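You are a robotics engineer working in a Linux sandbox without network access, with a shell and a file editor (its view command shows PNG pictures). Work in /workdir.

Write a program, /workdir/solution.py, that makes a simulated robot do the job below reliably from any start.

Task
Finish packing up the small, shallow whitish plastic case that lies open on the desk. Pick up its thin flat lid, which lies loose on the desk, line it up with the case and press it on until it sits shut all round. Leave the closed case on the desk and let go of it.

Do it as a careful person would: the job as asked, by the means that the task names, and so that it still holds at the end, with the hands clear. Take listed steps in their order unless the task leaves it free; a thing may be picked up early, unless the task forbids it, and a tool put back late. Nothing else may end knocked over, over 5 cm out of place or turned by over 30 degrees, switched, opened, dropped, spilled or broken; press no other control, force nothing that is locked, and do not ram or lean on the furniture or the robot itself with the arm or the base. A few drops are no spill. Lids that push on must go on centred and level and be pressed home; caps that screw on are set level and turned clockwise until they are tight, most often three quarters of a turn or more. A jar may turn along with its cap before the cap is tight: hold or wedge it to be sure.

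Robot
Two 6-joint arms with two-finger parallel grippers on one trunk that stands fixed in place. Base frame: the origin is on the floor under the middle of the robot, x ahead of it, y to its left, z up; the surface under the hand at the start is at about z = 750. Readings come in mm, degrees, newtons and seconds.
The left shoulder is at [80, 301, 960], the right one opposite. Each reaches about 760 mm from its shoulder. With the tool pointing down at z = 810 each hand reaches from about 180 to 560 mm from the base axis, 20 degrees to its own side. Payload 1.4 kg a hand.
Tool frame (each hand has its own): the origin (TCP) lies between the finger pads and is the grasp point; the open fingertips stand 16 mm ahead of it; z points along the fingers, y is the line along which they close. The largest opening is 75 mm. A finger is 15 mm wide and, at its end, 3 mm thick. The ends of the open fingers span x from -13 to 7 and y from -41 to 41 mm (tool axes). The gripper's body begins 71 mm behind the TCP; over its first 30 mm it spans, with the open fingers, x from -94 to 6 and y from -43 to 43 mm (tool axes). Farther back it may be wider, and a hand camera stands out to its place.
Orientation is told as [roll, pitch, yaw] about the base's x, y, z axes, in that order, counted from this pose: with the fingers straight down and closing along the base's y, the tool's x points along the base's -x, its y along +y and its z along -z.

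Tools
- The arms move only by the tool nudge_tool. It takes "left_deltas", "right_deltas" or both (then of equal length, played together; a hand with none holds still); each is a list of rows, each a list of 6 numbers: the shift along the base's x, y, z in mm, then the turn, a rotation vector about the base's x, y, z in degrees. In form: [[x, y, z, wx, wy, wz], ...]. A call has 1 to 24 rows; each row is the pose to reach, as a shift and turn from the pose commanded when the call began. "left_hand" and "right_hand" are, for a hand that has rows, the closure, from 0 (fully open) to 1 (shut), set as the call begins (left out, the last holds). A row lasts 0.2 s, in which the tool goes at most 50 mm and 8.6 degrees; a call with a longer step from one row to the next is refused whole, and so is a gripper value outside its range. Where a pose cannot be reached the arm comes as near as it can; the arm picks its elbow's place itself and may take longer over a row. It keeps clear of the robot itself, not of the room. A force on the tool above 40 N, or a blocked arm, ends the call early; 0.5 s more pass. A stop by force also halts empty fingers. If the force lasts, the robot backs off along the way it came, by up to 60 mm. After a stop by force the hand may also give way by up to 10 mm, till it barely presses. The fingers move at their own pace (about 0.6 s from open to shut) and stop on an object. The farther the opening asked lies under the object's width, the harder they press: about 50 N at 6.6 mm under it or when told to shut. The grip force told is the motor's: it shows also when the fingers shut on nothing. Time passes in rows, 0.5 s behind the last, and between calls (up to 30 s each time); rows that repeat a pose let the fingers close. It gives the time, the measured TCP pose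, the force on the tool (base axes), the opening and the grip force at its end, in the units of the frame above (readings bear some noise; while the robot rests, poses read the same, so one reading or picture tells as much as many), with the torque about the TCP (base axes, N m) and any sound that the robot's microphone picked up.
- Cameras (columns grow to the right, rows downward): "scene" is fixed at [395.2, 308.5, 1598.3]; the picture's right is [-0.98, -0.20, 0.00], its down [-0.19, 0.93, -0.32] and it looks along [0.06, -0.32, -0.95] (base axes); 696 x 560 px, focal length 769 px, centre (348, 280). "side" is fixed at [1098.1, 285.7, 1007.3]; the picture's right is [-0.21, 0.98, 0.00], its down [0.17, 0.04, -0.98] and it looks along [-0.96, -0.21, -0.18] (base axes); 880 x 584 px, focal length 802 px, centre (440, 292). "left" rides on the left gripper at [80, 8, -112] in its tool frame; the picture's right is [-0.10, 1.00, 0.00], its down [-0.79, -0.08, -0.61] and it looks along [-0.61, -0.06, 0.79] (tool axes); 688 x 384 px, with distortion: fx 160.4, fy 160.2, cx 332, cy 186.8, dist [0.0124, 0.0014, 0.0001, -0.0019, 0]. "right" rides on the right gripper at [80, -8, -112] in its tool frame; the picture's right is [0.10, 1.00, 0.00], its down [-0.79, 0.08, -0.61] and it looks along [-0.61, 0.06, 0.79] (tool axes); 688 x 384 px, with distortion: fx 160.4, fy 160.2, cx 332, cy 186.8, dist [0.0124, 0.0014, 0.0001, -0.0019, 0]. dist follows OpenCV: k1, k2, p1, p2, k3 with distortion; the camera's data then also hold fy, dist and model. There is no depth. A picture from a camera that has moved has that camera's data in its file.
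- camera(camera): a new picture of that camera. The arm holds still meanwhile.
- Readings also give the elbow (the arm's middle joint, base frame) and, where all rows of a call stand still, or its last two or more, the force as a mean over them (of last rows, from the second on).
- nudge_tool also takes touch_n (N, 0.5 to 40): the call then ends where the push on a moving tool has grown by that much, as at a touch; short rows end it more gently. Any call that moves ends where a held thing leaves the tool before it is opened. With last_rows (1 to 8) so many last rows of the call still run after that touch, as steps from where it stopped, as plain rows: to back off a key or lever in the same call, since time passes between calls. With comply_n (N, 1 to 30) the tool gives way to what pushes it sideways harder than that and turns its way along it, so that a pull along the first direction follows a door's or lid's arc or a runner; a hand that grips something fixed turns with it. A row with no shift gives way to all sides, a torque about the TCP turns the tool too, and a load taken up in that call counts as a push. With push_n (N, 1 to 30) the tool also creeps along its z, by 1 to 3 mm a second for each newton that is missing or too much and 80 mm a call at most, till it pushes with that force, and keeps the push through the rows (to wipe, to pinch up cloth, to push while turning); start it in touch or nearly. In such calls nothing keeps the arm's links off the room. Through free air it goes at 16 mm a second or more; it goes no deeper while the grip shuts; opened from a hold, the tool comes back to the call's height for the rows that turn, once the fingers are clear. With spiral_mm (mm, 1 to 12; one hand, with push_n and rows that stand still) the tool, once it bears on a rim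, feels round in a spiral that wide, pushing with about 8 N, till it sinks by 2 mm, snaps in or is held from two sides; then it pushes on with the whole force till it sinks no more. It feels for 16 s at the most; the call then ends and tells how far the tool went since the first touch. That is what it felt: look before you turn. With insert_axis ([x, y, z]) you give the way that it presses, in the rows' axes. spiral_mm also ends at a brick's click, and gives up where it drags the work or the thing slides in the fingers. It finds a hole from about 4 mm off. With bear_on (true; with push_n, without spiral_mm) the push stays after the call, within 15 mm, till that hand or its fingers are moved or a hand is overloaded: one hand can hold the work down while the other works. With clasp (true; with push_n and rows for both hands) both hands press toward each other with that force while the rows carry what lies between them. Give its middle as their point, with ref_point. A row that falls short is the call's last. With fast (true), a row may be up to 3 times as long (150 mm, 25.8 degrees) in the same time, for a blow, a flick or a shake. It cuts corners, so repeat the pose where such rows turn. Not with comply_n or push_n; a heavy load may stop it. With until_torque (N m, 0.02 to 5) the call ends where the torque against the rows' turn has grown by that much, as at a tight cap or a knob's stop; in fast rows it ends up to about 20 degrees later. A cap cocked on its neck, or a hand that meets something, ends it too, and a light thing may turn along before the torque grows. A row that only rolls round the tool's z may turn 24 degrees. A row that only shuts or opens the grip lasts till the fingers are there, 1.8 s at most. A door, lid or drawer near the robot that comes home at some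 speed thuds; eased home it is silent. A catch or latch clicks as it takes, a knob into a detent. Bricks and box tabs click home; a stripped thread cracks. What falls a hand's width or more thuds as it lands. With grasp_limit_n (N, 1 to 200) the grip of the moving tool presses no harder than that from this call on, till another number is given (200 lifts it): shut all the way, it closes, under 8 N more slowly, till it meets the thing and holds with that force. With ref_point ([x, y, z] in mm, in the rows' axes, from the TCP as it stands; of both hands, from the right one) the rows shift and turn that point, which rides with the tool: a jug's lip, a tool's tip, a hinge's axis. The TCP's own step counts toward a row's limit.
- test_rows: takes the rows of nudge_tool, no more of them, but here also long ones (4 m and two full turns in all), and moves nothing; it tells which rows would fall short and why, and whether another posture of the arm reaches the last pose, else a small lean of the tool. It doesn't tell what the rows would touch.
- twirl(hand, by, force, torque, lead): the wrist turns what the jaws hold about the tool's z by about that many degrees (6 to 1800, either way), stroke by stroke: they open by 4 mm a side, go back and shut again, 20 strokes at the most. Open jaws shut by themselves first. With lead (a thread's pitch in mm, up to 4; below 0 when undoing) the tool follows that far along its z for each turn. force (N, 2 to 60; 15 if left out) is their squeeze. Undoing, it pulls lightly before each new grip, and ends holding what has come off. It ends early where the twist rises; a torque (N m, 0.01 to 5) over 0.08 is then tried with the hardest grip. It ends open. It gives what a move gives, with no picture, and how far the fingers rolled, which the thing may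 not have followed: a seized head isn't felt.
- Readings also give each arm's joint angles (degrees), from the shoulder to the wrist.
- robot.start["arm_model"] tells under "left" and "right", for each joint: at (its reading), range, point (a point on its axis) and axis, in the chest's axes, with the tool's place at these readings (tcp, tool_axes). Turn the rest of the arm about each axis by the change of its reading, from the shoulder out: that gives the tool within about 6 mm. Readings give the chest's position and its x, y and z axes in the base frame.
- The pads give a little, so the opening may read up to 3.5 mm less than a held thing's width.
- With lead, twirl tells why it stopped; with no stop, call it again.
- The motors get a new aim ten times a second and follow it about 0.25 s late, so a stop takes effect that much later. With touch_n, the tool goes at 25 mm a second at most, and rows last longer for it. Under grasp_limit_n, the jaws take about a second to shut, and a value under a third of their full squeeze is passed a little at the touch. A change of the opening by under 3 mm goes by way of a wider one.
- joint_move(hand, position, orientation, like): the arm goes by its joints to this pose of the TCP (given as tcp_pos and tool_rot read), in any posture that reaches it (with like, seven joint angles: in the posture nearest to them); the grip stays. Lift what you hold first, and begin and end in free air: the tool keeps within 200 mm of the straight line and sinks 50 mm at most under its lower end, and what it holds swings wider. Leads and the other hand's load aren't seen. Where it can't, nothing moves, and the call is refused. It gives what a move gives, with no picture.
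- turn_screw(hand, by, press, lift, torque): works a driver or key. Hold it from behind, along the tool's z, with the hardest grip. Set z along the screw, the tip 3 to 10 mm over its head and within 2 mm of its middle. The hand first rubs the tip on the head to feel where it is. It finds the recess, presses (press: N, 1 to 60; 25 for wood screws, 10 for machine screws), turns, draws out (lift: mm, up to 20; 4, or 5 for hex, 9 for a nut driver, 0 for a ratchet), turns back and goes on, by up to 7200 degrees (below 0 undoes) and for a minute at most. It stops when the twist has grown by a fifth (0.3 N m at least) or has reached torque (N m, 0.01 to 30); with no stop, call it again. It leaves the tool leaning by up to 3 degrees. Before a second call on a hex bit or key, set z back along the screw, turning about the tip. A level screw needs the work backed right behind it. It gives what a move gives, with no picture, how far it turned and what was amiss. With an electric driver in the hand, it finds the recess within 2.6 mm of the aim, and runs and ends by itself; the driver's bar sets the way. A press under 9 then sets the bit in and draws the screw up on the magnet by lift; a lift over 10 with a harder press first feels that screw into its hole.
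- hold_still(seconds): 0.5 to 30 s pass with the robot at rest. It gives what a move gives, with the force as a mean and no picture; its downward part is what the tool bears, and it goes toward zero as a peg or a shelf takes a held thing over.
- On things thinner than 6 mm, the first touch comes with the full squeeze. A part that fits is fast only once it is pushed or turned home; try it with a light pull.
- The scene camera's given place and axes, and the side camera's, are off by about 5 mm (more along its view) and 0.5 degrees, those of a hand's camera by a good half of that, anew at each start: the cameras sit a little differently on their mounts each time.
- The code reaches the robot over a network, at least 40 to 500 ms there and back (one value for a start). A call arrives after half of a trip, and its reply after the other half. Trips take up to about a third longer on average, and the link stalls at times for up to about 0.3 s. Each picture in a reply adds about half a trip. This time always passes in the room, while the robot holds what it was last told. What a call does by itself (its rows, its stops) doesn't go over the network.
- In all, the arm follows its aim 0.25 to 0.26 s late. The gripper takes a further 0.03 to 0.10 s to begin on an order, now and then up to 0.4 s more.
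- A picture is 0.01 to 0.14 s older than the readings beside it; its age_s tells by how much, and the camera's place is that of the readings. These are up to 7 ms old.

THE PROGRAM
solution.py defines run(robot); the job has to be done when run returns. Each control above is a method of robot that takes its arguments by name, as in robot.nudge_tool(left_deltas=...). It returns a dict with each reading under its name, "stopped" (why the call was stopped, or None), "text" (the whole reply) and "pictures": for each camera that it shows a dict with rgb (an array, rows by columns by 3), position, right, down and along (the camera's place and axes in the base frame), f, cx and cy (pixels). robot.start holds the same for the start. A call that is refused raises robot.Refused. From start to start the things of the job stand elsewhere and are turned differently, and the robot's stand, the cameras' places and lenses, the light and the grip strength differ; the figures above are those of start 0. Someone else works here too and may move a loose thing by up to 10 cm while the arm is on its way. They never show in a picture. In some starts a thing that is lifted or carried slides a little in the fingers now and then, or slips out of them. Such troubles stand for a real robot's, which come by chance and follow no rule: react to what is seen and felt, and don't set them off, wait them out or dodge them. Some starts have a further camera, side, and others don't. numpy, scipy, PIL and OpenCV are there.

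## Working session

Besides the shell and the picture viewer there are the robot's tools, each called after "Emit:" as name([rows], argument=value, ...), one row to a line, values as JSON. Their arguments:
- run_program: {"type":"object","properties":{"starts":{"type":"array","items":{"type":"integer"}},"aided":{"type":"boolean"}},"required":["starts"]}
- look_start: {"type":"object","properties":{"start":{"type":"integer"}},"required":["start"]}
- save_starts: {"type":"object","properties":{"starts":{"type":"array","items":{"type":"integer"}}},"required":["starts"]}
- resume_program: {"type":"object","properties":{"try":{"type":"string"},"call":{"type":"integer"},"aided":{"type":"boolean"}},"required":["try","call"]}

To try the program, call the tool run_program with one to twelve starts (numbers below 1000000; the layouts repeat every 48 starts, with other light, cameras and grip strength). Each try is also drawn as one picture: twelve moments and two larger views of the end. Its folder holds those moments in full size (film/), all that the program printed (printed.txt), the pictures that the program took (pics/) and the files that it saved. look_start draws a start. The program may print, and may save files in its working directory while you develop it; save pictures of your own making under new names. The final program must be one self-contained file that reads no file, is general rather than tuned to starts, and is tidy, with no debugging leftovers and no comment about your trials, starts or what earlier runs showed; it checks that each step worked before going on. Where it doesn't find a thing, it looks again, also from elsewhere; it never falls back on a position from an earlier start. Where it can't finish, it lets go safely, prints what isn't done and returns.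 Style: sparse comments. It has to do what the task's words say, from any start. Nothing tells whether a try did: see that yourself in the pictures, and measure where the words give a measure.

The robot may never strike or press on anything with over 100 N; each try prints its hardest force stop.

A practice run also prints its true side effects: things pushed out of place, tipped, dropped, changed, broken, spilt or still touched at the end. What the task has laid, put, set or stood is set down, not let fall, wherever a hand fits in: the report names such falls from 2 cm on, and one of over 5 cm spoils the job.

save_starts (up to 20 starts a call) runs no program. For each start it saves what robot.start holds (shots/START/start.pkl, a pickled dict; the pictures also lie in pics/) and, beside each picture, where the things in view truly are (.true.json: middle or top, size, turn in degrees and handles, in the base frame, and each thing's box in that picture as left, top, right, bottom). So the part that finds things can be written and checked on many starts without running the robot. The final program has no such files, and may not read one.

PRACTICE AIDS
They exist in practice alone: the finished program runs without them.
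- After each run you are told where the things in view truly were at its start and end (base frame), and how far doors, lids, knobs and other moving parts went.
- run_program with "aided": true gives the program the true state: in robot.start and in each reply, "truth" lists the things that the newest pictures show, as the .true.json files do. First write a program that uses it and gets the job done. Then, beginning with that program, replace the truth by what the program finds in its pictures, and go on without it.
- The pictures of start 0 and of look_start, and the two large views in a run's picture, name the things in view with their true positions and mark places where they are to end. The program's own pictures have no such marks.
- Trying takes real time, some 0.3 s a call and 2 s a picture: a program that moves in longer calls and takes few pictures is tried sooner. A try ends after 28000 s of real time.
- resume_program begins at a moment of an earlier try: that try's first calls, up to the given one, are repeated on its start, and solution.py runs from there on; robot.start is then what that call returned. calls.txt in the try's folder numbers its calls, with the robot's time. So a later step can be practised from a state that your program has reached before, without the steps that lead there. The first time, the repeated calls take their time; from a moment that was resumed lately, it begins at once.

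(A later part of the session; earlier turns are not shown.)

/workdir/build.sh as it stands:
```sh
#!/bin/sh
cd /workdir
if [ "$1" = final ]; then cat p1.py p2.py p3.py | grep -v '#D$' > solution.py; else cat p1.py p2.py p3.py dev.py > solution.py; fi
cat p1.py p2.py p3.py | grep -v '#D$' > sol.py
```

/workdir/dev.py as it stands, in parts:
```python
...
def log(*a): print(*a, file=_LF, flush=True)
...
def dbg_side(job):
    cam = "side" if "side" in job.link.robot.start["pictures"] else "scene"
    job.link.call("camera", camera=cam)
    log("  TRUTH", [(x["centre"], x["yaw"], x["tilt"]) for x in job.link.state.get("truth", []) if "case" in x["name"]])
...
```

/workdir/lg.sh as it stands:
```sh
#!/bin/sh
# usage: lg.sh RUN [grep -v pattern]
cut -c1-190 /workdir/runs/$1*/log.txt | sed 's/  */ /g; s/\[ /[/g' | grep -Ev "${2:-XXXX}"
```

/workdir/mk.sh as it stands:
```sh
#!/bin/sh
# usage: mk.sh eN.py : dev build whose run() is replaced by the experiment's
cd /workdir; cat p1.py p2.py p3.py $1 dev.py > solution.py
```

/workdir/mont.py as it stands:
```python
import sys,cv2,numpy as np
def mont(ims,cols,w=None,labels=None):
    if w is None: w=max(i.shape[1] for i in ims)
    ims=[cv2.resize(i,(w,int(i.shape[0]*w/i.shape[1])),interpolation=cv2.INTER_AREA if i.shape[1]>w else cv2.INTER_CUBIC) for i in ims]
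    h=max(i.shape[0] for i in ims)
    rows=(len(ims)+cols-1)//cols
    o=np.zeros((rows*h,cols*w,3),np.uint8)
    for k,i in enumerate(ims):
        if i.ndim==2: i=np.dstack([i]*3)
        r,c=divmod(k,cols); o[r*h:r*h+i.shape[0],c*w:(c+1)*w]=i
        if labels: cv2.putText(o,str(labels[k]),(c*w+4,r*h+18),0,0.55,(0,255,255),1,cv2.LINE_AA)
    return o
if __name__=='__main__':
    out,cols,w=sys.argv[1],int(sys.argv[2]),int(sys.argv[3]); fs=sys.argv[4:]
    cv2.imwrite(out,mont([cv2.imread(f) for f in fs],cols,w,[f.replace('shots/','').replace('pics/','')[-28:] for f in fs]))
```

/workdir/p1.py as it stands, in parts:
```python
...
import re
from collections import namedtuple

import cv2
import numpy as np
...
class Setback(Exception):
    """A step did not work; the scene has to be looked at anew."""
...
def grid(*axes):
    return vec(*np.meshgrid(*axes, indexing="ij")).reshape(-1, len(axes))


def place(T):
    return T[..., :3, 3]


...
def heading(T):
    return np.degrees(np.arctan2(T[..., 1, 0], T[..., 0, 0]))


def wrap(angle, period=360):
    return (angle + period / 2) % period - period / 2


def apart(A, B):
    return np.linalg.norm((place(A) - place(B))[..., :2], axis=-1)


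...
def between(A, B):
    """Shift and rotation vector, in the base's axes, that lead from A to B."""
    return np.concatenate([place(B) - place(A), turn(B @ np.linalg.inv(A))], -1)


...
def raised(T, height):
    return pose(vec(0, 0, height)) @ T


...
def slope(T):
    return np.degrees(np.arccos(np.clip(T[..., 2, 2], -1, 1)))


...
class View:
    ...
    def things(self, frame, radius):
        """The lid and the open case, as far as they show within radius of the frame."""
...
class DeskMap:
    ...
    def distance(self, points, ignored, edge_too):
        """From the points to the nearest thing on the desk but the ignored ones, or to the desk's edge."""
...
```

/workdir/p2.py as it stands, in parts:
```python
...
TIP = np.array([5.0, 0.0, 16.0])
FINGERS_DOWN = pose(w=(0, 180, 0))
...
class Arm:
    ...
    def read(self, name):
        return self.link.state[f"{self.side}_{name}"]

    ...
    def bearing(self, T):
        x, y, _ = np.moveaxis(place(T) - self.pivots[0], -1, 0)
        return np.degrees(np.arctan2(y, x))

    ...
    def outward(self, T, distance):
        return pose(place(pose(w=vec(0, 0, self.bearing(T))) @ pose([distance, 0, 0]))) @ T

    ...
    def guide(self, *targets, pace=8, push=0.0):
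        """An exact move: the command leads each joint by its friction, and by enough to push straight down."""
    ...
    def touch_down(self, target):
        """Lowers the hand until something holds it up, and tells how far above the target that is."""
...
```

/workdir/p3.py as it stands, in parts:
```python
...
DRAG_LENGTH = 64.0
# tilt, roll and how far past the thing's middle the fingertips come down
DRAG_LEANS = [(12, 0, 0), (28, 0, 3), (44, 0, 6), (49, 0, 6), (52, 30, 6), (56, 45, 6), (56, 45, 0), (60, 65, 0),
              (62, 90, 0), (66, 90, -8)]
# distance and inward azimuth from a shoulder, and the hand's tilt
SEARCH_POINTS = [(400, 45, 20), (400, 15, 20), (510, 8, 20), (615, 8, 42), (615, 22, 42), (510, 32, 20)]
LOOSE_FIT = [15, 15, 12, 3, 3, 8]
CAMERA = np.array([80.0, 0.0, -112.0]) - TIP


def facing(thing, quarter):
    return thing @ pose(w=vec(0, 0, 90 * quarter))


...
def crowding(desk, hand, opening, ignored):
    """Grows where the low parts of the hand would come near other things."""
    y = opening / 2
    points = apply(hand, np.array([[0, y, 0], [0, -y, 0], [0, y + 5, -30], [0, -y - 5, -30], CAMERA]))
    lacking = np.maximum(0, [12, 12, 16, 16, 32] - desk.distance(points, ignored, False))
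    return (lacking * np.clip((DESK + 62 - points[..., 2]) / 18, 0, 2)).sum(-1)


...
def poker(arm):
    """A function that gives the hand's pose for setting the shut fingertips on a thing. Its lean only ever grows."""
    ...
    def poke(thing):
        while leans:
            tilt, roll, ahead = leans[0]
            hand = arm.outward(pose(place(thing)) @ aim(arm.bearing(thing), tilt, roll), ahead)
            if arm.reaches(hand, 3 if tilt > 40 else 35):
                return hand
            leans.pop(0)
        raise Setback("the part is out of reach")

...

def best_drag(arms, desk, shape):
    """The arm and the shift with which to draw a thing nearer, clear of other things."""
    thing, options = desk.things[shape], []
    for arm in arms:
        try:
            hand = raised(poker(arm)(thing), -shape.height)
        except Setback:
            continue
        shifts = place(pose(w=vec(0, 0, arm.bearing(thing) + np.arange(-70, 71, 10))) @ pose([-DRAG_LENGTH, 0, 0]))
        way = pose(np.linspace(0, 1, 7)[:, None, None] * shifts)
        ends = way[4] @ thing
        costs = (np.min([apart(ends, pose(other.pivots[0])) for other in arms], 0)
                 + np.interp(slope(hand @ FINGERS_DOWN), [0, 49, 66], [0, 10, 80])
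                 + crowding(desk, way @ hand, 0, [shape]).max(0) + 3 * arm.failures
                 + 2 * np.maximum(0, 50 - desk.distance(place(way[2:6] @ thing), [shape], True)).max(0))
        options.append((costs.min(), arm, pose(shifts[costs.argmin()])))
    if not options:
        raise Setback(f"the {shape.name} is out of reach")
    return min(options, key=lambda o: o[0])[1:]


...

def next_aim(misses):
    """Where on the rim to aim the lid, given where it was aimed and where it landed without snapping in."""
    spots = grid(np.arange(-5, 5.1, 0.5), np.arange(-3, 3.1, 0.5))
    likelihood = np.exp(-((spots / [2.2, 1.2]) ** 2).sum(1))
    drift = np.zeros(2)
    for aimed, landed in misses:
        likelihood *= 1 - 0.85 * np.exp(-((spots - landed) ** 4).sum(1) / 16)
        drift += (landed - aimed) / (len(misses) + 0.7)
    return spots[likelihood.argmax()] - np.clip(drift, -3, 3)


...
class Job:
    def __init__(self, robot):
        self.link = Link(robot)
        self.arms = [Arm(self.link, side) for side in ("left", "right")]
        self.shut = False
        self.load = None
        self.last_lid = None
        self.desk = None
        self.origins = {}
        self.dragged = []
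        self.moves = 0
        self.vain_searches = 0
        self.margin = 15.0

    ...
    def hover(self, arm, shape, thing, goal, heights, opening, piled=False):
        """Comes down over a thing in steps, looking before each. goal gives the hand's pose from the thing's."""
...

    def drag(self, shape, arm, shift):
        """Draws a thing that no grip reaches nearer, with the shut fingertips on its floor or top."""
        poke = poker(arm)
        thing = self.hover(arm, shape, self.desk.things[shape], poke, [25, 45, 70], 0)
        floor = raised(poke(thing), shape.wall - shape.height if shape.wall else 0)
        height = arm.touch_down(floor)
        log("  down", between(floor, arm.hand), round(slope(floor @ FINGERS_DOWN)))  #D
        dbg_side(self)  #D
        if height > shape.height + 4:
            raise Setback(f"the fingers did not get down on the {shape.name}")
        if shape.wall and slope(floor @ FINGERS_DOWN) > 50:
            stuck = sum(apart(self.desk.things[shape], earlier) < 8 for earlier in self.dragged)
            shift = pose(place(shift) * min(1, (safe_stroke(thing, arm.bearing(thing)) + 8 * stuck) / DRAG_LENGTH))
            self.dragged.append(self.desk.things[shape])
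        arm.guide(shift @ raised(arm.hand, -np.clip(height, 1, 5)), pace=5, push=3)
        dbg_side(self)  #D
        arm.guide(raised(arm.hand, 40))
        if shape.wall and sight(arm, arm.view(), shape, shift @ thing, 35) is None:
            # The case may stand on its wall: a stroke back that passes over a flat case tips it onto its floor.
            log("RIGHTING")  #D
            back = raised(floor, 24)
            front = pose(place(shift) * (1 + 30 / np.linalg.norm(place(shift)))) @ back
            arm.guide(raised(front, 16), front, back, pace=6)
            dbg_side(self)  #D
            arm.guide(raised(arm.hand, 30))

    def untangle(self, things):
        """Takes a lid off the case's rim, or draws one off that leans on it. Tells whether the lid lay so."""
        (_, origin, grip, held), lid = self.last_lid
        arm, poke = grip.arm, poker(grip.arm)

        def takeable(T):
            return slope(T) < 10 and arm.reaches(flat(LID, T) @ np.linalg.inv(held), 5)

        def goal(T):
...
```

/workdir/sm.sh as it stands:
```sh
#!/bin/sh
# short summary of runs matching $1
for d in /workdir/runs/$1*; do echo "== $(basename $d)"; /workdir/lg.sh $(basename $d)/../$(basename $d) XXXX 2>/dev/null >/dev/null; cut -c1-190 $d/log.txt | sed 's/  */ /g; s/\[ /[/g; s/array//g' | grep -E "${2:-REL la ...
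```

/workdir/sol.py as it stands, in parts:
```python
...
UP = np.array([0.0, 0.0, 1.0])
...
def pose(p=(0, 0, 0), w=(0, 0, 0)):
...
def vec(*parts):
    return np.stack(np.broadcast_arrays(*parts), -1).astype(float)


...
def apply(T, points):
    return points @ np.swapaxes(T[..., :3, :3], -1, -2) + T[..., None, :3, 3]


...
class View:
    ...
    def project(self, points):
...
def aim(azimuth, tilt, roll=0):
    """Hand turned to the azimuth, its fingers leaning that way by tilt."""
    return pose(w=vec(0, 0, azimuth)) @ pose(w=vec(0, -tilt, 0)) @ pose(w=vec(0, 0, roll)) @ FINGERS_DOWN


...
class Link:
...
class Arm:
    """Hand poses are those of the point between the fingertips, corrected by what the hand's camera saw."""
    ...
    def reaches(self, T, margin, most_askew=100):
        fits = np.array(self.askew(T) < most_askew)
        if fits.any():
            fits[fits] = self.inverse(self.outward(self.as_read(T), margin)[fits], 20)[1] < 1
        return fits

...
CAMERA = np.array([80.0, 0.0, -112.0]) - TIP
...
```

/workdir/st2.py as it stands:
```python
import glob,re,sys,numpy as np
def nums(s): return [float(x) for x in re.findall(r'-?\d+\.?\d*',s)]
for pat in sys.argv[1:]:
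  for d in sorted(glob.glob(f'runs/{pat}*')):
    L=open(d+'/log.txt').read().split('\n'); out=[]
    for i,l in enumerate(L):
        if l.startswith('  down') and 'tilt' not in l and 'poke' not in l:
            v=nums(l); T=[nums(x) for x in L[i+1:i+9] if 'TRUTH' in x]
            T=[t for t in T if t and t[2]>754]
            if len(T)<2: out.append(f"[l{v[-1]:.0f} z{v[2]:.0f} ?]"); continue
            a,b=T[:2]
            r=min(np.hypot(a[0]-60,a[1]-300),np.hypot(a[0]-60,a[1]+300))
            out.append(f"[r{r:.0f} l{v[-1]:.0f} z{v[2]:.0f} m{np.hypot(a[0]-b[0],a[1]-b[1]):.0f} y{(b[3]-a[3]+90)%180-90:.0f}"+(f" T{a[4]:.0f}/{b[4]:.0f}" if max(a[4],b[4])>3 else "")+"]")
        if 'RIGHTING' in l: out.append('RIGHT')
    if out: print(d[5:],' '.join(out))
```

View /workdir/v/c.png

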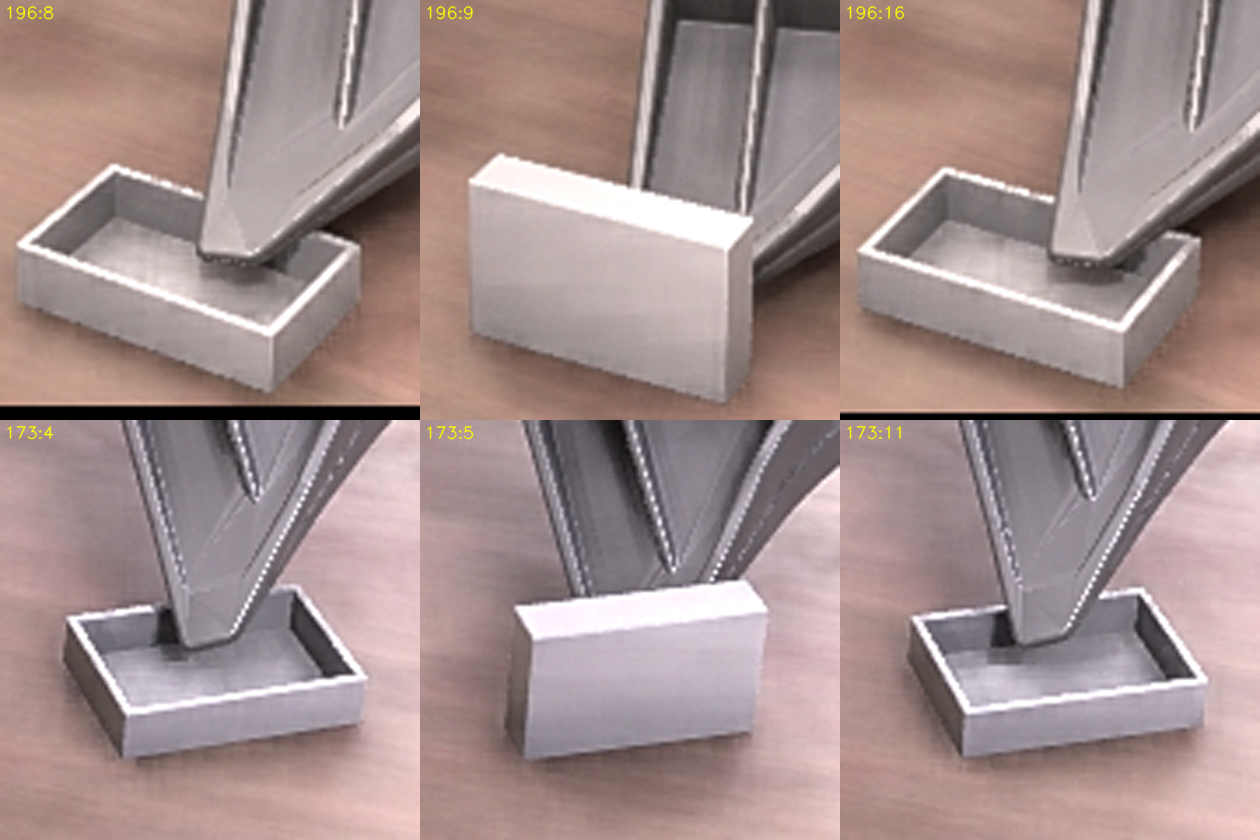

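```bash
cd /workdir && cat t3.py | head -40; cat > t20.py <<'E'
import pickle,numpy as np
from sol import *
np.set_printoptions(precision=1,suppress=True,linewidth=200)
class R: start=pickle.load(open('shots/29/start.pkl','rb'))
L=Link(R)
for side in ('left','right'):
    a=Arm(L,side); b=-20 if side=='left' else 20
    print(side,a.pivots[0],a.limits)
    r=np.arange(600,780,2.)
    for roll in (0,30,45,65,90,-90):
        row=[]
        for tilt in (35,40,45,48,52,56,60,64):
            T=pose([*a.pivots[0,:2],762],UP*b)@pose(vec(r,0,0))@aim(0,tilt,roll)
            ok=a.reaches(T,0)
            cam=apply(T[0],CAMERA[None])[0,2]-750
            row.append(f"{tilt}:{r[ok].max() if ok.any() else 0:.0f}(c{cam:.0f})")
        print(roll,*row)
E
python3 t20.py
```

```text
import pickle,json,sys,time,types
import sol
from sol import *
np.set_printoptions(precision=0,suppress=True,linewidth=200)
for s in eval(sys.argv[1]):
    d=pickle.load(open(f'shots/{s}/start.pkl','rb'));v=View(d['pictures']['scene'])
    job=Job(types.SimpleNamespace(start=d));t0=time.time()
    things=v.things(lying(LID,560,50,0),330)
    if len(things)<2: print(s,'missing');continue
    desk=DeskMap(v,dict(things));o=[f'{s} {place(things[LID])[:2]}{place(things[CASE])[:2]}'];cur={}
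    def mk(view,th):
        import copy
        n=copy.copy(desk);n.bare=desk.bare.copy();n.things=th
        for sh,T in desk.things.items():
            n.bare|=(np.abs(apply(np.linalg.inv(T),n.cells)[...,:2])<[44,32]).all(-1)&desk.desk
        return n
    sol.DeskMap=mk
    def g(grip): return f'{grip.arm.side[0]}{"wl"[grip.quarter%2]}{grip.tilt:.0f}'
    def pick(shape,thing,grip,goal): cur.update(shape=shape,grip=grip,thing=thing);return goal
    def set_down(goal): things[cur['shape']]=goal;o.append(f"{cur['shape'].name} {g(cur['grip'])}>{place(goal)[:2]} t{wrap(heading(goal)-heading(cur['thing'])):.0f} a{cur['grip'].arm.askew(holding(goal,cur['grip'])):.0f}")
    def drag(shape,arm,shift):
        things[shape]=pose(place(shift)*0.62)@things[shape];o.append(f'drag {arm.side[0]} {place(shift)[:2]}')
    def close(case): grip=cur['grip'];cur['done']=1;o.append(f"CLOSE {g(grip)} a{min(grip.arm.askew(holding(T,grip)) for T in (case,facing(case,2))):.0f}")
    job.pick,job.set_down,job.drag,job.close=pick,set_down,drag,close
    try:
        for _ in range(6):
            job.step(v,things)
            if 'done' in cur:break
    except Setback as e:o.append(str(e))
    print(' | '.join(o),f'{time.time()-t0:.0f}s',flush=True)
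left [ 60.  300.2 919. ] [[-146.  -86.   28.  -86.    4. -116.]
 [ 171.  116.  173.   86.  176.  116.]]
0 35:638(c74) 40:660(c62) 45:680(c49) 48:690(c42) 52:704(c32) 56:718(c21) 60:730(c11) 64:740(c1)
30 35:644(c80) 40:664(c68) 45:684(c57) 48:694(c49) 52:708(c40) 56:720(c30) 60:732(c20) 64:742(c10)
45 35:650(c86) 40:670(c76) 45:688(c65) 48:698(c58) 52:712(c49) 56:724(c40) 60:734(c30) 64:744(c20)
65 35:660(c99) 40:680(c90) 45:698(c80) 48:708(c74) 52:720(c66) 56:730(c57) 60:740(c49) 64:748(c40)
90 35:678(c117) 40:696(c110) 45:712(c103) 48:720(c98) 52:730(c91) 56:740(c84) 60:748(c76) 64:754(c68)
-90 35:678(c117) 40:696(c110) 45:712(c103) 48:720(c98) 52:730(c91) 56:740(c84) 60:748(c76) 64:754(c68)
right [  60.  -299.8  919. ] [[-146.  -86.   28.  -86.    4. -116.]
 [ 171.  116.  173.   86.  176.  116.]]
0 35:638(c74) 40:660(c62) 45:678(c49) 48:690(c42) 52:704(c32) 56:718(c21) 60:730(c11) 64:740(c1)
30 35:644(c80) 40:664(c68) 45:684(c57) 48:694(c49) 52:708(c40) 56:720(c30) 60:732(c20) 64:742(c10)
45 35:650(c86) 40:670(c76) 45:688(c65) 48:698(c58) 52:712(c49) 56:724(c40) 60:734(c30) 64:744(c20)
65 35:660(c99) 40:680(c90) 45:698(c80) 48:708(c74) 52:720(c66) 56:730(c57) 60:740(c49) 64:748(c40)
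90 35:678(c117) 40:696(c110) 45:712(c103) 48:720(c98) 52:730(c91) 56:740(c84) 60:748(c76) 64:754(c68)
-90 35:678(c117) 40:696(c110) 45:712(c103) 48:720(c98) 52:730(c91) 56:740(c84) 60:748(c76) 64:754(c68)
```

```bash
cd /workdir && cp p3.py bak/p3_floor_drag.py && python3 - <<'E'
s=open('p3.py').read()
def rep(a,b):
    global s
    assert s.count(a)==1,(a,s.count(a))
    s=s.replace(a,b)
def cut(a,b,new):
    global s
    i=s.index(a); j=s.index(b,i)
    s=s[:i]+new+s[j:]
cut('# tilt, roll and how far past','# distance and inward azimuth','''# the hand's tilt and roll, and the reach to spare
DRAG_LEANS = [(12, 0, 35), (28, 0, 35), (40, 90, 18), (44, 90, 15), (48, 90, 12), (52, 90, 8), (56, 90, 4), (60, 90, 2)]
''')
rep('''            tilt, roll, ahead = leans[0]
            hand = arm.outward(pose(place(thing)) @ aim(arm.bearing(thing), tilt, roll), ahead)
            if arm.reaches(hand, 3 if tilt > 40 else 35):
''','''            tilt, roll, spare = leans[0]
            hand = arm.outward(pose(place(thing)) @ aim(arm.bearing(thing), tilt, roll) @ pose([4, 0, 0]), 2)
            if arm.reaches(hand, spare):
''')
cut('def best_drag(','def next_aim','''def handholds(shape):
    """Places to bear on, in the thing's own axes. Those on the case's rim face outward."""
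    if not shape.wall:
        return [np.eye(4)]
    x, y = (shape.length - shape.wall) / 2, (shape.width - shape.wall) / 2
    holds = [pose([x, 0, 0]), facing(pose([x - y, y, 0]), 1), facing(pose([y - x, y, 0]), 1)]
    return holds + [pose(w=UP * 180) @ hold for hold in holds]


def best_drag(arms, desk, shape):
    """The arm, the handhold and the shift with which to draw a thing nearer, clear of other things."""
    thing, options = desk.things[shape], []
    for arm, hold in product(arms, handholds(shape)):
        try:
            hand = raised(poker(arm)(thing @ hold), -shape.height)
        except Setback:
            continue
        angles = arm.bearing(thing) + 180 + np.arange(-70, 71, 10)
        shifts = place(pose(w=vec(0, 0, angles)) @ pose([DRAG_LENGTH, 0, 0]))
        way = pose(np.linspace(0, 1, 7)[:, None, None] * shifts)
        costs = (np.min([apart(way[5] @ thing, pose(other.pivots[0])) for other in arms], 0)
                 + np.interp(slope(hand @ FINGERS_DOWN), [0, 48, 60], [0, 10, 40])
                 + crowding(desk, way @ hand, 0, [shape]).max(0) + 3 * arm.failures
                 + 2 * np.maximum(0, 50 - desk.distance(place(way[2:] @ thing), [shape], True)).max(0))
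        if shape.wall:
            # The fingertips must lie across the wall, and a wall that leads the way would tip the case over.
            costs += 3 * max(0, abs(wrap(heading(thing @ hold) + 90 - arm.bearing(thing), 180)) - 45)
            costs[np.abs(wrap(angles - heading(thing @ hold))) < 90] = np.inf
        options.append((costs.min(), arm, hold, pose(shifts[costs.argmin()])))
    cost, *best = min(options, key=lambda o: o[0], default=[np.inf])
    if np.isinf(cost):
        raise Setback(f"the {shape.name} is out of reach")
    return best


''')
cut('    def drag(self','    def untangle','''    def drag(self, shape, arm, hold, shift):
        """Draws a thing that no grip reaches nearer, with the shut fingertips on top of it."""
        poke = poker(arm)
        thing = self.hover(arm, shape, self.desk.things[shape], lambda T: poke(T @ hold), [18, 40, 65], 0)
        height = arm.touch_down(poke(thing @ hold))
        log("  down", between(poke(thing @ hold), arm.hand), round(slope(poke(thing @ hold) @ FINGERS_DOWN)))  #D
        log("  hold", place(hold), "wall/arm", round(wrap(heading(thing @ hold) + 90 - arm.bearing(thing), 180)), "shift", place(shift))  #D
        dbg_side(self)  #D
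        if abs(height) > 7:
            raise Setback(f"the fingers did not come down on the {shape.name}")
        arm.guide(shift @ raised(arm.hand, -2), pace=5, push=3)
        dbg_side(self)  #D
        arm.guide(raised(arm.hand, 40))

''')
rep('''        self.dragged = []
''','')
rep('''    points = apply(hand, np.array([[0, y, 0], [0, -y, 0], [0, y + 5, -30], [0, -y - 5, -30], CAMERA]))
    lacking = np.maximum(0, [12, 12, 16, 16, 32] - desk.distance(points, ignored, False))
''','''    points = apply(hand, np.vstack([grid([0], [y, -y], [0]), grid([0], [y + 5, -y - 5], [-30]), BODY, CAMERA]))
    lacking = np.maximum(0, np.repeat([12, 16, 32], [2, 6, 1]) - desk.distance(points, ignored, False))
''')
rep('''CAMERA = np.array([80.0, 0.0, -112.0]) - TIP
''','''CAMERA = np.array([80.0, 0.0, -112.0]) - TIP
BODY = grid([-80, -10], [-43, 43], [-75]) - TIP
''')
open('p3.py','w').write(s)
s=open('p1.py').read()
rep('''from collections import namedtuple
''','''from collections import namedtuple
from itertools import product
''')
open('p1.py','w').write(s)
s=open('t3.py').read()
rep('''    def drag(shape,arm,shift):
        things[shape]=pose(place(shift)*0.62)@things[shape];o.append(f'drag {arm.side[0]} {place(shift)[:2]}')''','''    def drag(shape,arm,hold,shift):
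        T=things[shape];o.append(f'drag {arm.side[0]} l{slope(poker(arm)(T@hold)@FINGERS_DOWN):.0f} {place(hold)[:2]} a{wrap(heading(T@hold)+90-arm.bearing(T),180):.0f} {place(shift)[:2]}')
        things[shape]=pose(place(shift)*0.8)@T''')
open('t3.py','w').write(s)
E
./build.sh dev; python3 t3.py "[1,7,18,26,29,30,31,34]"
```

```text
1 [431. -85.][677.  23.] | drag l l40 [ 11. -16.] a-26 [-58.  26.] | case lw39>[480. -15.] t64 a51 | CLOSE rw12 a20 14s
7 [478. -43.][724.  58.] | drag l l48 [-27.   0.] a-5 [-55.  32.] | case ll45>[510. 105.] t2 a0 | CLOSE ll18 a0 14s
18 [468. -42.][657.  68.] | drag r l44 [-11. -16.] a-12 [-61.  20.] | case lw36>[435.  45.] t3 a57 | CLOSE rw12 a20 13s
26 [504. -16.][731.  96.] | drag l l44 [27.  0.] a24 [-62. -15.] | drag l l40 [-27.   0.] a26 [-50.  40.] | case ll36>[570. 180.] t-20 a0 | CLOSE ll18 a0 13s
29 [513.  -9.][740.  68.] | drag l l52 [-27.   0.] a4 [-61.  21.] | case ll45>[540. -90.] t-51 a27 | CLOSE rw18 a0 11s
30 [515. -77.][700.  92.] | drag l l44 [-11. -16.] a46 [-64.  -2.] | case ll45>[480.  15.] t9 a19 | CLOSE rw16 a0 11s
31 [544. -47.][748. 175.] | drag l l48 [-11. -16.] a20 [-63.  11.] | case lw42>[540. 105.] t-32 a0 | lid rw18>[405. -90.] t-74 a60 | CLOSE lw14 a0 22s
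34 [518. -14.][725.  38.] | drag l l48 [-27.   0.] a-29 [-40.  50.] | drag l l44 [27.  0.] a-31 [-60.  21.] | case ll39>[ 525. -105.] t-17 a26 | CLOSE rw18 a0 14s
```

```bash
cd /workdir; cat > e20.py <<'E'


class Stop(Exception): pass
_Job = Job
class Job(_Job):
    def pick(self, shape, thing, grip, goal):
        if getattr(self, "drags", 0): raise Stop
        return _Job.pick(self, shape, thing, grip, goal)
    def drag(self, *a):
        self.drags = 1
        _Job.drag(self, *a)
_run0 = run
def run(robot):
    try: _run0(robot)
    except Stop: pass
E
./mk.sh e20.py
```

```text
(no output)
```

Emit:
run_program(starts=[173,286196,603250,261338,175,151,174,145], aided=true)

```text
start 173: the program ran to its end; ended at 646 s after 299 calls; force stops 0; side effects: card box tipped; card box was pushed out of place; picture: runs/044_start173/film.png
truly, at the start (base frame, mm): small plastic case middle [735.0, 58.0, 756.0], turned -106.0 degrees; plastic case lid middle [509.0, -14.0, 752.0], turned -135.0 degrees; pen middle [608.0, -184.0, 755.0], turned -65.0 degrees; stubby screwdriver middle [665.0, -113.0, 766.0], turned -25.0 degrees
truly, at the end (base frame, mm): small plastic case middle [693.0, 71.0, 767.0], turned -108.0 degrees; kitchen scale tare button middle [219.0, -537.0, 769.0], slid to -0.0 (shut 0.0, open 2.0); kitchen scale middle [318.0, -559.0, 759.0], turned -135.0 degrees; cereal bowl middle [566.0, -509.0, 784.0], turned -135.0 degrees; drive dock middle [516.0, -658.0, 776.0], turned -135.0 degrees
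truly, parts that move: kitchen scale tare button slides from 0 (shut) to 2 (open) mm: -0 at the start, -0 to -0 on the way, -0 at the end; dock copy button slides from 0 (shut) to 2 (open) mm: -0 at the start, -0 to -0 on the way, -0 at the end; dock power button slides from 0 (shut) to 2 (open) mm: -0 at the start, -0 to -0 on the way, -0 at the end; system key slides from 0 (shut) to 4 (open) mm: -0 at the start, -0 to -0 on the way, -0 at the end; left control key slides from 0 (shut) to 4 (open) mm: -0 at the start, -0 to -0 on the way, -0 at the end; left alt key slides from 0 (shut) to 4 (open) mm: -0 at the start, -0 to -0 on the way, -0 at the end; left shift key slides from 0 (shut) to 4 (open) mm: -0 at the start, -0 to -0 on the way, -0 at the end; z key slides from 0 (shut) to 4 (open) mm: -0 at the start, -0 to -0 on the way, -0 at the end
Setback: the lid or the case is not in sight.
Setback: the lid or the case is not in sight.
Setback: the case is not where it was.
Setback: the lid or the case is not in sight.
Not done: the lid is not pressed onto the case.

start 286196: the program ran to its end; ended at 92 s after 49 calls; force stops 0; side effects: none; picture: runs/044_start286196/film.png
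truly, at the start (base frame, mm): small plastic case middle [680.0, -76.0, 756.0], turned -135.0 degrees; plastic case lid middle [474.0, -120.0, 752.0], turned -135.0 degrees; pen middle [573.0, -290.0, 755.0], turned -65.0 degrees; stubby screwdriver middle [629.0, -219.0, 766.0], turned -25.0 degrees
truly, at the end (base frame, mm): small plastic case middle [459.0, -38.0, 756.0], turned -125.0 degrees; plastic case lid middle [459.0, -38.0, 763.0], turned -125.0 degrees; stubby screwdriver middle [629.0, -219.0, 766.0], turned -25.0 degrees; pen middle [573.0, -290.0, 755.0], turned -65.0 degrees; menu key middle [723.0, -328.0, 775.0], slid to -0.0 (shut 0.0, open 4.0); function key middle [738.0, -310.0, 775.0], slid to -0.0 (shut 0.0, open 4.0); right control key middle [709.0, -347.0, 775.0], slid to -0.0 (shut 0.0, open 4.0); right alt key middle [752.0, -291.0, 775.0], slid to -0.0 (shut 0.0, open 4.0); space key middle [796.0, -235.0, 775.0], slid to -0.0 (shut 0.0, open 4.0)
truly, parts that move: kitchen scale tare button slides from 0 (shut) to 2 (open) mm: -0 at the start, -0 to -0 on the way, -0 at the end; dock power button slides from 0 (shut) to 2 (open) mm: -0 at the start, -0 to -0 on the way, -0 at the end; dock copy button slides from 0 (shut) to 2 (open) mm: -0 at the start, -0 to -0 on the way, -0 at the end; space key slides from 0 (shut) to 4 (open) mm: -0 at the start, -0 to -0 on the way, -0 at the end; left alt key slides from 0 (shut) to 4 (open) mm: -0 at the start, -0 to -0 on the way, -0 at the end; system key slides from 0 (shut) to 4 (open) mm: -0 at the start, -0 to -0 on the way, -0 at the end; v key slides from 0 (shut) to 4 (open) mm: -0 at the start, -0 to -0 on the way, -0 at the end; c key slides from 0 (shut) to 4 (open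) mm: -0 at the start, -0 to -0 on the way, -0 at the end
The case is shut.

start 603250: the program ran to its end; ended at 127 s after 46 calls; force stops 0; side effects: card box was pushed out of place; picture: runs/044_start603250/film.png
truly, at the start (base frame, mm): small plastic case middle [714.0, 37.0, 756.0], turned -141.0 degrees; plastic case lid middle [509.0, -14.0, 752.0], turned -135.0 degrees; stubby screwdriver middle [665.0, -113.0, 766.0], turned -25.0 degrees; pen middle [608.0, -184.0, 755.0], turned -65.0 degrees
truly, at the end (base frame, mm): small plastic case middle [646.0, 114.0, 756.0], turned -139.0 degrees; kitchen scale tare button middle [219.0, -537.0, 769.0], slid to -0.0 (shut 0.0, open 2.0); kitchen scale middle [318.0, -559.0, 759.0], turned -135.0 degrees; cereal bowl middle [566.0, -509.0, 784.0], turned -135.0 degrees; drive dock middle [516.0, -658.0, 776.0], turned -135.0 degrees
truly, parts that move: kitchen scale tare button slides from 0 (shut) to 2 (open) mm: -0 at the start, -0 to -0 on the way, -0 at the end; dock copy button slides from 0 (shut) to 2 (open) mm: -0 at the start, -0 to -0 on the way, -0 at the end; dock power button slides from 0 (shut) to 2 (open) mm: -0 at the start, -0 to -0 on the way, -0 at the end; space key slides from 0 (shut) to 4 (open) mm: -0 at the start, -0 to -0 on the way, -0 at the end; left alt key slides from 0 (shut) to 4 (open) mm: -0 at the start, -0 to -0 on the way, -0 at the end; system key slides from 0 (shut) to 4 (open) mm: -0 at the start, -0 to -0 on the way, -0 at the end; right alt key slides from 0 (shut) to 4 (open) mm: -0 at the start, -0 to -0 on the way, -0 at the end; v key slides from 0 (shut) to 4 (open) mm: -0 at the start, -0 to -0 on the way,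 -0 at the end
Setback: the case is not where it was.
Setback: the case is not where it was.

start 261338: the program ran to its end; ended at 522 s after 205 calls; force stops 0; side effects: card box tipped; card box was pushed out of place; picture: runs/044_start261338/film.png
truly, at the start (base frame, mm): small plastic case middle [735.0, 99.0, 756.0], turned 98.0 degrees; plastic case lid middle [509.0, -14.0, 752.0], turned -135.0 degrees; pen middle [608.0, -184.0, 755.0], turned -65.0 degrees; stubby screwdriver middle [665.0, -113.0, 766.0], turned -25.0 degrees
truly, at the end (base frame, mm): small plastic case middle [716.0, 158.0, 767.0], turned 94.0 degrees; kitchen scale tare button middle [218.0, -537.0, 769.0], slid to -0.0 (shut 0.0, open 2.0); kitchen scale middle [318.0, -559.0, 759.0], turned -135.0 degrees; cereal bowl middle [566.0, -509.0, 784.0], turned -135.0 degrees; drive dock middle [516.0, -658.0, 776.0], turned -135.0 degrees
truly, parts that move: dock copy button slides from 0 (shut) to 2 (open) mm: -0 at the start, -0 to -0 on the way, -0 at the end; dock power button slides from 0 (shut) to 2 (open) mm: -0 at the start, -0 to -0 on the way, -0 at the end; left control key slides from 0 (shut) to 4 (open) mm: -0 at the start, -0 to -0 on the way, -0 at the end; system key slides from 0 (shut) to 4 (open) mm: -0 at the start, -0 to -0 on the way, -0 at the end; left alt key slides from 0 (shut) to 4 (open) mm: -0 at the start, -0 to -0 on the way, -0 at the end; left shift key slides from 0 (shut) to 4 (open) mm: -0 at the start, -0 to -0 on the way, -0 at the end; z key slides from 0 (shut) to 4 (open) mm: -0 at the start, -0 to -0 on the way, -0 at the end; x key slides from 0 (shut) to 4 (open) mm: -0 at the start, -0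 to -0 on the way, -0 at the end
Setback: the case is not where it was.
Setback: the lid or the case is not in sight.
Setback: the lid or the case is not in sight.
Setback: the lid or the case is not in sight.
Not done: the lid is not pressed onto the case.

start 175: the program ran to its end; ended at 333 s after 136 calls; force stops 0; side effects: card box tipped; card box was pushed out of place; picture: runs/044_start175/film.png
truly, at the start (base frame, mm): small plastic case middle [747.0, 170.0, 756.0], turned 10.0 degrees; plastic case lid middle [544.0, -49.0, 752.0], turned -135.0 degrees; pen middle [643.0, -219.0, 755.0], turned -65.0 degrees; stubby screwdriver middle [700.0, -148.0, 766.0], turned -25.0 degrees
truly, at the end (base frame, mm): small plastic case middle [709.0, 166.0, 778.0], turned -2.0 degrees; kitchen scale tare button middle [254.0, -572.0, 769.0], slid to -0.0 (shut 0.0, open 2.0); kitchen scale middle [354.0, -594.0, 759.0], turned -135.0 degrees; dock power button middle [560.0, -645.0, 802.0], slid to -0.0 (shut 0.0, open 2.0); cereal bowl middle [601.0, -544.0, 784.0], turned -135.0 degrees; drive dock middle [552.0, -693.0, 776.0], turned -135.0 degrees
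truly, parts that move: dock copy button slides from 0 (shut) to 2 (open) mm: -0 at the start, -0 to -0 on the way, -0 at the end; dock power button slides from 0 (shut) to 2 (open) mm: -0 at the start, -0 to -0 on the way, -0 at the end; left control key slides from 0 (shut) to 4 (open) mm: -0 at the start, -0 to -0 on the way, -0 at the end; system key slides from 0 (shut) to 4 (open) mm: -0 at the start, -0 to -0 on the way, -0 at the end; left alt key slides from 0 (shut) to 4 (open) mm: -0 at the start, -0 to -0 on the way, -0 at the end; left shift key slides from 0 (shut) to 4 (open) mm: -0 at the start, -0 to -0 on the way, -0 at the end; z key slides from 0 (shut) to 4 (open) mm: -0 at the start, -0 to -0 on the way, -0 at the end; x key slides from 0 (shut) to 4 (open) mm: -0 at the start, -0 to -0 on the way, -0 at the end
Setback: the lid or the case is not in sight.
Setback: the lid or the case is not in sight.
Setback: the lid or the case is not in sight.
Not done: the lid is not pressed onto the case.

start 151: the program ran to its end; ended at 300 s after 136 calls; force stops 0; side effects: card box tipped; card box was pushed out of place; picture: runs/044_start151/film.png
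truly, at the start (base frame, mm): small plastic case middle [718.0, 52.0, 756.0], turned 66.0 degrees; plastic case lid middle [474.0, -49.0, 752.0], turned -135.0 degrees; pen middle [573.0, -219.0, 755.0], turned -65.0 degrees; stubby screwdriver middle [629.0, -148.0, 766.0], turned -25.0 degrees
truly, at the end (base frame, mm): 
truly, parts that move: kitchen scale tare button slides from 0 (shut) to 2 (open) mm: -0 at the start, -0 to -0 on the way, -0 at the end; dock power button slides from 0 (shut) to 2 (open) mm: -0 at the start, -0 to -0 on the way, -0 at the end; dock copy button slides from 0 (shut) to 2 (open) mm: -0 at the start, -0 to -0 on the way, -0 at the end; left control key slides from 0 (shut) to 4 (open) mm: -0 at the start, -0 to -0 on the way, -0 at the end; system key slides from 0 (shut) to 4 (open) mm: -0 at the start, -0 to -0 on the way, -0 at the end; left alt key slides from 0 (shut) to 4 (open) mm: -0 at the start, -0 to -0 on the way, -0 at the end; left shift key slides from 0 (shut) to 4 (open) mm: -0 at the start, -0 to -0 on the way, -0 at the end; z key slides from 0 (shut) to 4 (open) mm: -0 at the start, -0 to -0 on the way, -0 at the end
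Setback: the lid or the case is not in sight.
Setback: the lid or the case is not in sight.
Setback: the lid or the case is not in sight.
Not done: the lid is not pressed onto the case.

start 174: the program ran to its end; ended at 42 s after 18 calls; force stops 0; side effects: none; picture: runs/044_start174/film.png
truly, at the start (base frame, mm): small plastic case middle [696.0, 83.0, 756.0], turned 26.0 degrees; plastic case lid middle [509.0, -85.0, 752.0], turned -135.0 degrees; pen middle [608.0, -255.0, 755.0], turned -65.0 degrees; stubby screwdriver middle [665.0, -184.0, 766.0], turned -25.0 degrees; right control key middle [744.0, -312.0, 775.0], slid to -0.0 (shut 0.0, open 4.0); computer mouse middle [686.0, -431.0, 769.0], turned -129.0 degrees; menu key middle [759.0, -293.0, 775.0], slid to -0.0 (shut 0.0, open 4.0); function key middle [773.0, -274.0, 775.0], slid to -0.0 (shut 0.0, open 4.0); right shift key middle [768.0, -312.0, 776.0], slid to -0.0 (shut 0.0, open 4.0); right alt key middle [788.0, -255.0, 775.0], slid to -0.0 (shut 0.0, open 4.0); slash key middle [790.0, -284.0, 775.0], slid to -0.0 (shut 0.0, open 4.0); enter key middle [780.0, -328.0, 776.0], slid to -0.0 (shut 0.0, open 4.0); cereal bowl middle [566.0, -580.0, 784.0], turned -135.0 degrees; full stop key middle [801.0, -269.0, 775.0], slid to -0.0 (shut 0.0, open 4.0); quote key middle [799.0, -303.0, 776.0], slid to -0.0 (shut 0.0, open 4.0); backslash key middle [790.0, -345.0, 777.0], slid to -0.0 (shut 0.0, open 4.0)
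truly, at the end (base frame, mm): small plastic case middle [649.0, 95.0, 756.0], turned 21.0 degrees; kitchen scale tare button middle [218.0, -607.0, 769.0], slid to -0.0 (shut 0.0, open 2.0); kitchen scale middle [318.0, -629.0, 759.0], turned -135.0 degrees; cereal bowl middle [566.0, -580.0, 784.0], turned -135.0 degrees; drive dock middle [516.0, -728.0, 776.0], turned -135.0 degrees; pen middle [608.0, -255.0, 755.0], turned -65.0 degrees; computer mouse middle [686.0, -431.0, 769.0], turned -129.0 degrees
truly, parts that move: right control key slides from 0 (shut) to 4 (open) mm: -0 at the start, -0 to -0 on the way, -0 at the end; menu key slides from 0 (shut) to 4 (open) mm: -0 at the start, -0 to -0 on the way, -0 at the end; function key slides from 0 (shut) to 4 (open) mm: -0 at the start, -0 to -0 on the way, -0 at the end; right shift key slides from 0 (shut) to 4 (open) mm: -0 at the start, -0 to -0 on the way, -0 at the end; right alt key slides from 0 (shut) to 4 (open) mm: -0 at the start, -0 to -0 on the way, -0 at the end; slash key slides from 0 (shut) to 4 (open) mm: -0 at the start, -0 to -0 on the way, -0 at the end; enter key slides from 0 (shut) to 4 (open) mm: -0 at the start, -0 to -0 on the way, -0 at the end; full stop key slides from 0 (shut) to 4 (open) mm: -0 at the start, -0 to -0 on the way, -0 at the end

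start 145: the program ran to its end; ended at 730 s after 304 calls; force stops 0; side effects: none; picture: runs/044_start145/film.png
truly, at the start (base frame, mm): small plastic case middle [684.0, 20.0, 756.0], turned -49.0 degrees; plastic case lid middle [438.0, -85.0, 752.0], turned -135.0 degrees; pen middle [537.0, -255.0, 755.0], turned -65.0 degrees; stubby screwdriver middle [594.0, -184.0, 766.0], turned -25.0 degrees; right control key middle [673.0, -312.0, 775.0], slid to -0.0 (shut 0.0, open 4.0); menu key middle [688.0, -293.0, 775.0], slid to -0.0 (shut 0.0, open 4.0); function key middle [703.0, -274.0, 775.0], slid to -0.0 (shut 0.0, open 4.0); right alt key middle [717.0, -255.0, 775.0], slid to -0.0 (shut 0.0, open 4.0); right shift key middle [697.0, -312.0, 776.0], slid to -0.0 (shut 0.0, open 4.0); computer mouse middle [615.0, -431.0, 769.0], turned -129.0 degrees; slash key middle [719.0, -284.0, 775.0], slid to -0.0 (shut 0.0, open 4.0); full stop key middle [731.0, -269.0, 775.0], slid to -0.0 (shut 0.0, open 4.0); enter key middle [709.0, -328.0, 776.0], slid to -0.0 (shut 0.0, open 4.0); comma key middle [742.0, -254.0, 775.0], slid to -0.0 (shut 0.0, open 4.0); quote key middle [728.0, -303.0, 776.0], slid to -0.0 (shut 0.0, open 4.0); semicolon key middle [740.0, -288.0, 776.0], slid to -0.0 (shut 0.0, open 4.0)
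truly, at the end (base frame, mm): small plastic case middle [670.0, 16.0, 756.0], turned -32.0 degrees; kitchen scale middle [247.0, -629.0, 759.0], turned -135.0 degrees; kitchen scale tare button middle [148.0, -607.0, 769.0], slid to -0.0 (shut 0.0, open 2.0); cereal bowl middle [495.0, -580.0, 784.0], turned -135.0 degrees; drive dock middle [445.0, -728.0, 776.0], turned -135.0 degrees; pen middle [537.0, -255.0, 755.0], turned -65.0 degrees; computer mouse middle [615.0, -431.0, 769.0], turned -129.0 degrees
truly, parts that move: right control key slides from 0 (shut) to 4 (open) mm: -0 at the start, -0 to -0 on the way, -0 at the end; menu key slides from 0 (shut) to 4 (open) mm: -0 at the start, -0 to -0 on the way, -0 at the end; function key slides from 0 (shut) to 4 (open) mm: -0 at the start, -0 to -0 on the way, -0 at the end; right alt key slides from 0 (shut) to 4 (open) mm: -0 at the start, -0 to -0 on the way, -0 at the end; right shift key slides from 0 (shut) to 4 (open) mm: -0 at the start, -0 to -0 on the way, -0 at the end; slash key slides from 0 (shut) to 4 (open) mm: -0 at the start, -0 to -0 on the way, -0 at the end; full stop key slides from 0 (shut) to 4 (open) mm: -0 at the start, -0 to -0 on the way, -0 at the end; enter key slides from 0 (shut) to 4 (open) mm: -0 at the start, -0 to -0 on the way, -0 at the end
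Not done: the lid is not pressed onto the case.
```

```bash
cd /workdir; for r in 173 603250 261338 175 151 174 145; do ./sm.sh 044_start$r 'hold|down|TRUTH' | head -9 | cut -c1-90 | sed 's/, (\[[45].*//'; done; python3 - <<'E'
import pickle,cv2,numpy as np,glob
from mont import mont
from sol import *
ims=[];lab=[]
for d in sorted(glob.glob('runs/044*')):
    P=pickle.load(open(d+'/pics.pkl','rb'));n=0
    for i,cam,st in P:
        t={x['name']:x for x in st.get('truth',[])}
        if cam=='side' and n<2 and 'small plastic case' in t:
            p=st['pictures'][cam];u,v=View(p).project(np.array(t['small plastic case']['centre'])).astype(int);R=70
            im=cv2.copyMakeBorder(p['rgb'],R,R,R,R,0)[v-15:v+2*R-15,u:u+2*R,::-1]
            ims.append(np.clip(im*1.3,0,255).astype(np.uint8));lab.append(f'{d[-6:]}:{i}');n+=1
cv2.imwrite('v/c.png',mont(ims,4,340,lab))
E
```

```text
== 044_start173
 down [3.1 -0.3 1.1 -0.2 -0.9 0.1] 56
 hold [27. 0. 0.] wall/arm 8 shift [-63. 11.3 0. ]
 TRUTH [([736.0, 58.0, 756.0], -106.0, 0)]
 TRUTH [([734.0, 59.0, 756.0], -106.0, 0)
 down [3.3 1.2 1.4 -0.2 -0.8 -0. ] 56
 hold [27. 0. 0.] wall/arm 8 shift [-63. 11.3 0. ]
 TRUTH [([735.0, 59.0, 756.0], -106.0, 0)
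 TRUTH [([733.0, 59.0, 756.0], -105.0, 0)
== 044_start603250
 down [5.3 -0.8 3.6 -0.3 -1.4 -0. ] 52
 hold [27. 0. 0.] wall/arm -35 shift [-61.5 17.8 0. ]
 TRUTH [([704.0, 105.0, 756.0], -141.0, 0)
 TRUTH [([646.0, 114.0, 756.0], -139.0, 0)
== 044_start261338
 down [4.2 -1.1 3.9 -0.5 -1.3 -0.2] 52
 hold [-27. 0. 0.] wall/arm 17 shift [-62.6 13.2 0. ]
 TRUTH [([746.0, 158.0, 756.0], 97.0, 0)]
 TRUTH [([743.0, 159.0, 756.0], 96.0, 0)
 down [2.2 -2.2 2.8 -0.3 -0.9 -0.1] 52
 hold [-27. 0. 0.] wall/arm 16 shift [-62.6 13.1 0. ]
 TRUTH [([743.0, 159.0, 756.0], 96.0, 0)
 TRUTH [([742.0, 159.0, 756.0], 96.0, 0)
== 044_start175
 down [3.7 -2. 3. -0.5 -1.1 -0.2] 48
 hold [-11. -16. 0.] wall/arm 20 shift [-62.9 11.9 0. ]
 TRUTH [([748.0, 170.0, 756.0], 10.0, 0)
 TRUTH [([709.0, 166.0, 778.0], -2.0, 90)
== 044_start151
 down [0.7 -1.3 -1.6 -0.3 -0.5 -0.1] 48
 hold [27. 0. 0.] wall/arm -3 shift [-59.8 22.8 0. ]
 TRUTH [([718.0, 52.0, 756.0], 66.0, 0)]
 TRUTH []
== 044_start174
 down [2.7 -2.6 1.7 -0.6 -0.8 -0.1] 40
 hold [-11. -16. 0.] wall/arm 47 shift [-60.4 21.1 0. ]
 TRUTH [([696.0, 83.0, 757.0], 26.0, 3)
 TRUTH [([649.0, 95.0, 756.0], 21.0, 0)
== 044_start145
 down [-0.5 -3. -2.9 -0.2 -0.5 -0.3] 44
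 hold [11. -16. 0.] wall/arm -27 shift [-58.3 26.4 0. ]
 TRUTH [([684.0, 19.0, 756.0], -49.0, 0)]
 TRUTH [([675.0, 20.0, 756.0], -42.0, 0)
 down [2. -0.2 -4.6 -0.4 -0.3 -0.2] 40
 hold [11. -16. 0.] wall/arm -19 shift [-58.2 26.6 0. ]
 TRUTH [([675.0, 20.0, 756.0], -42.0, 0)]
 TRUTH [([674.0, 19.0, 756.0], -40.0, 0)
```

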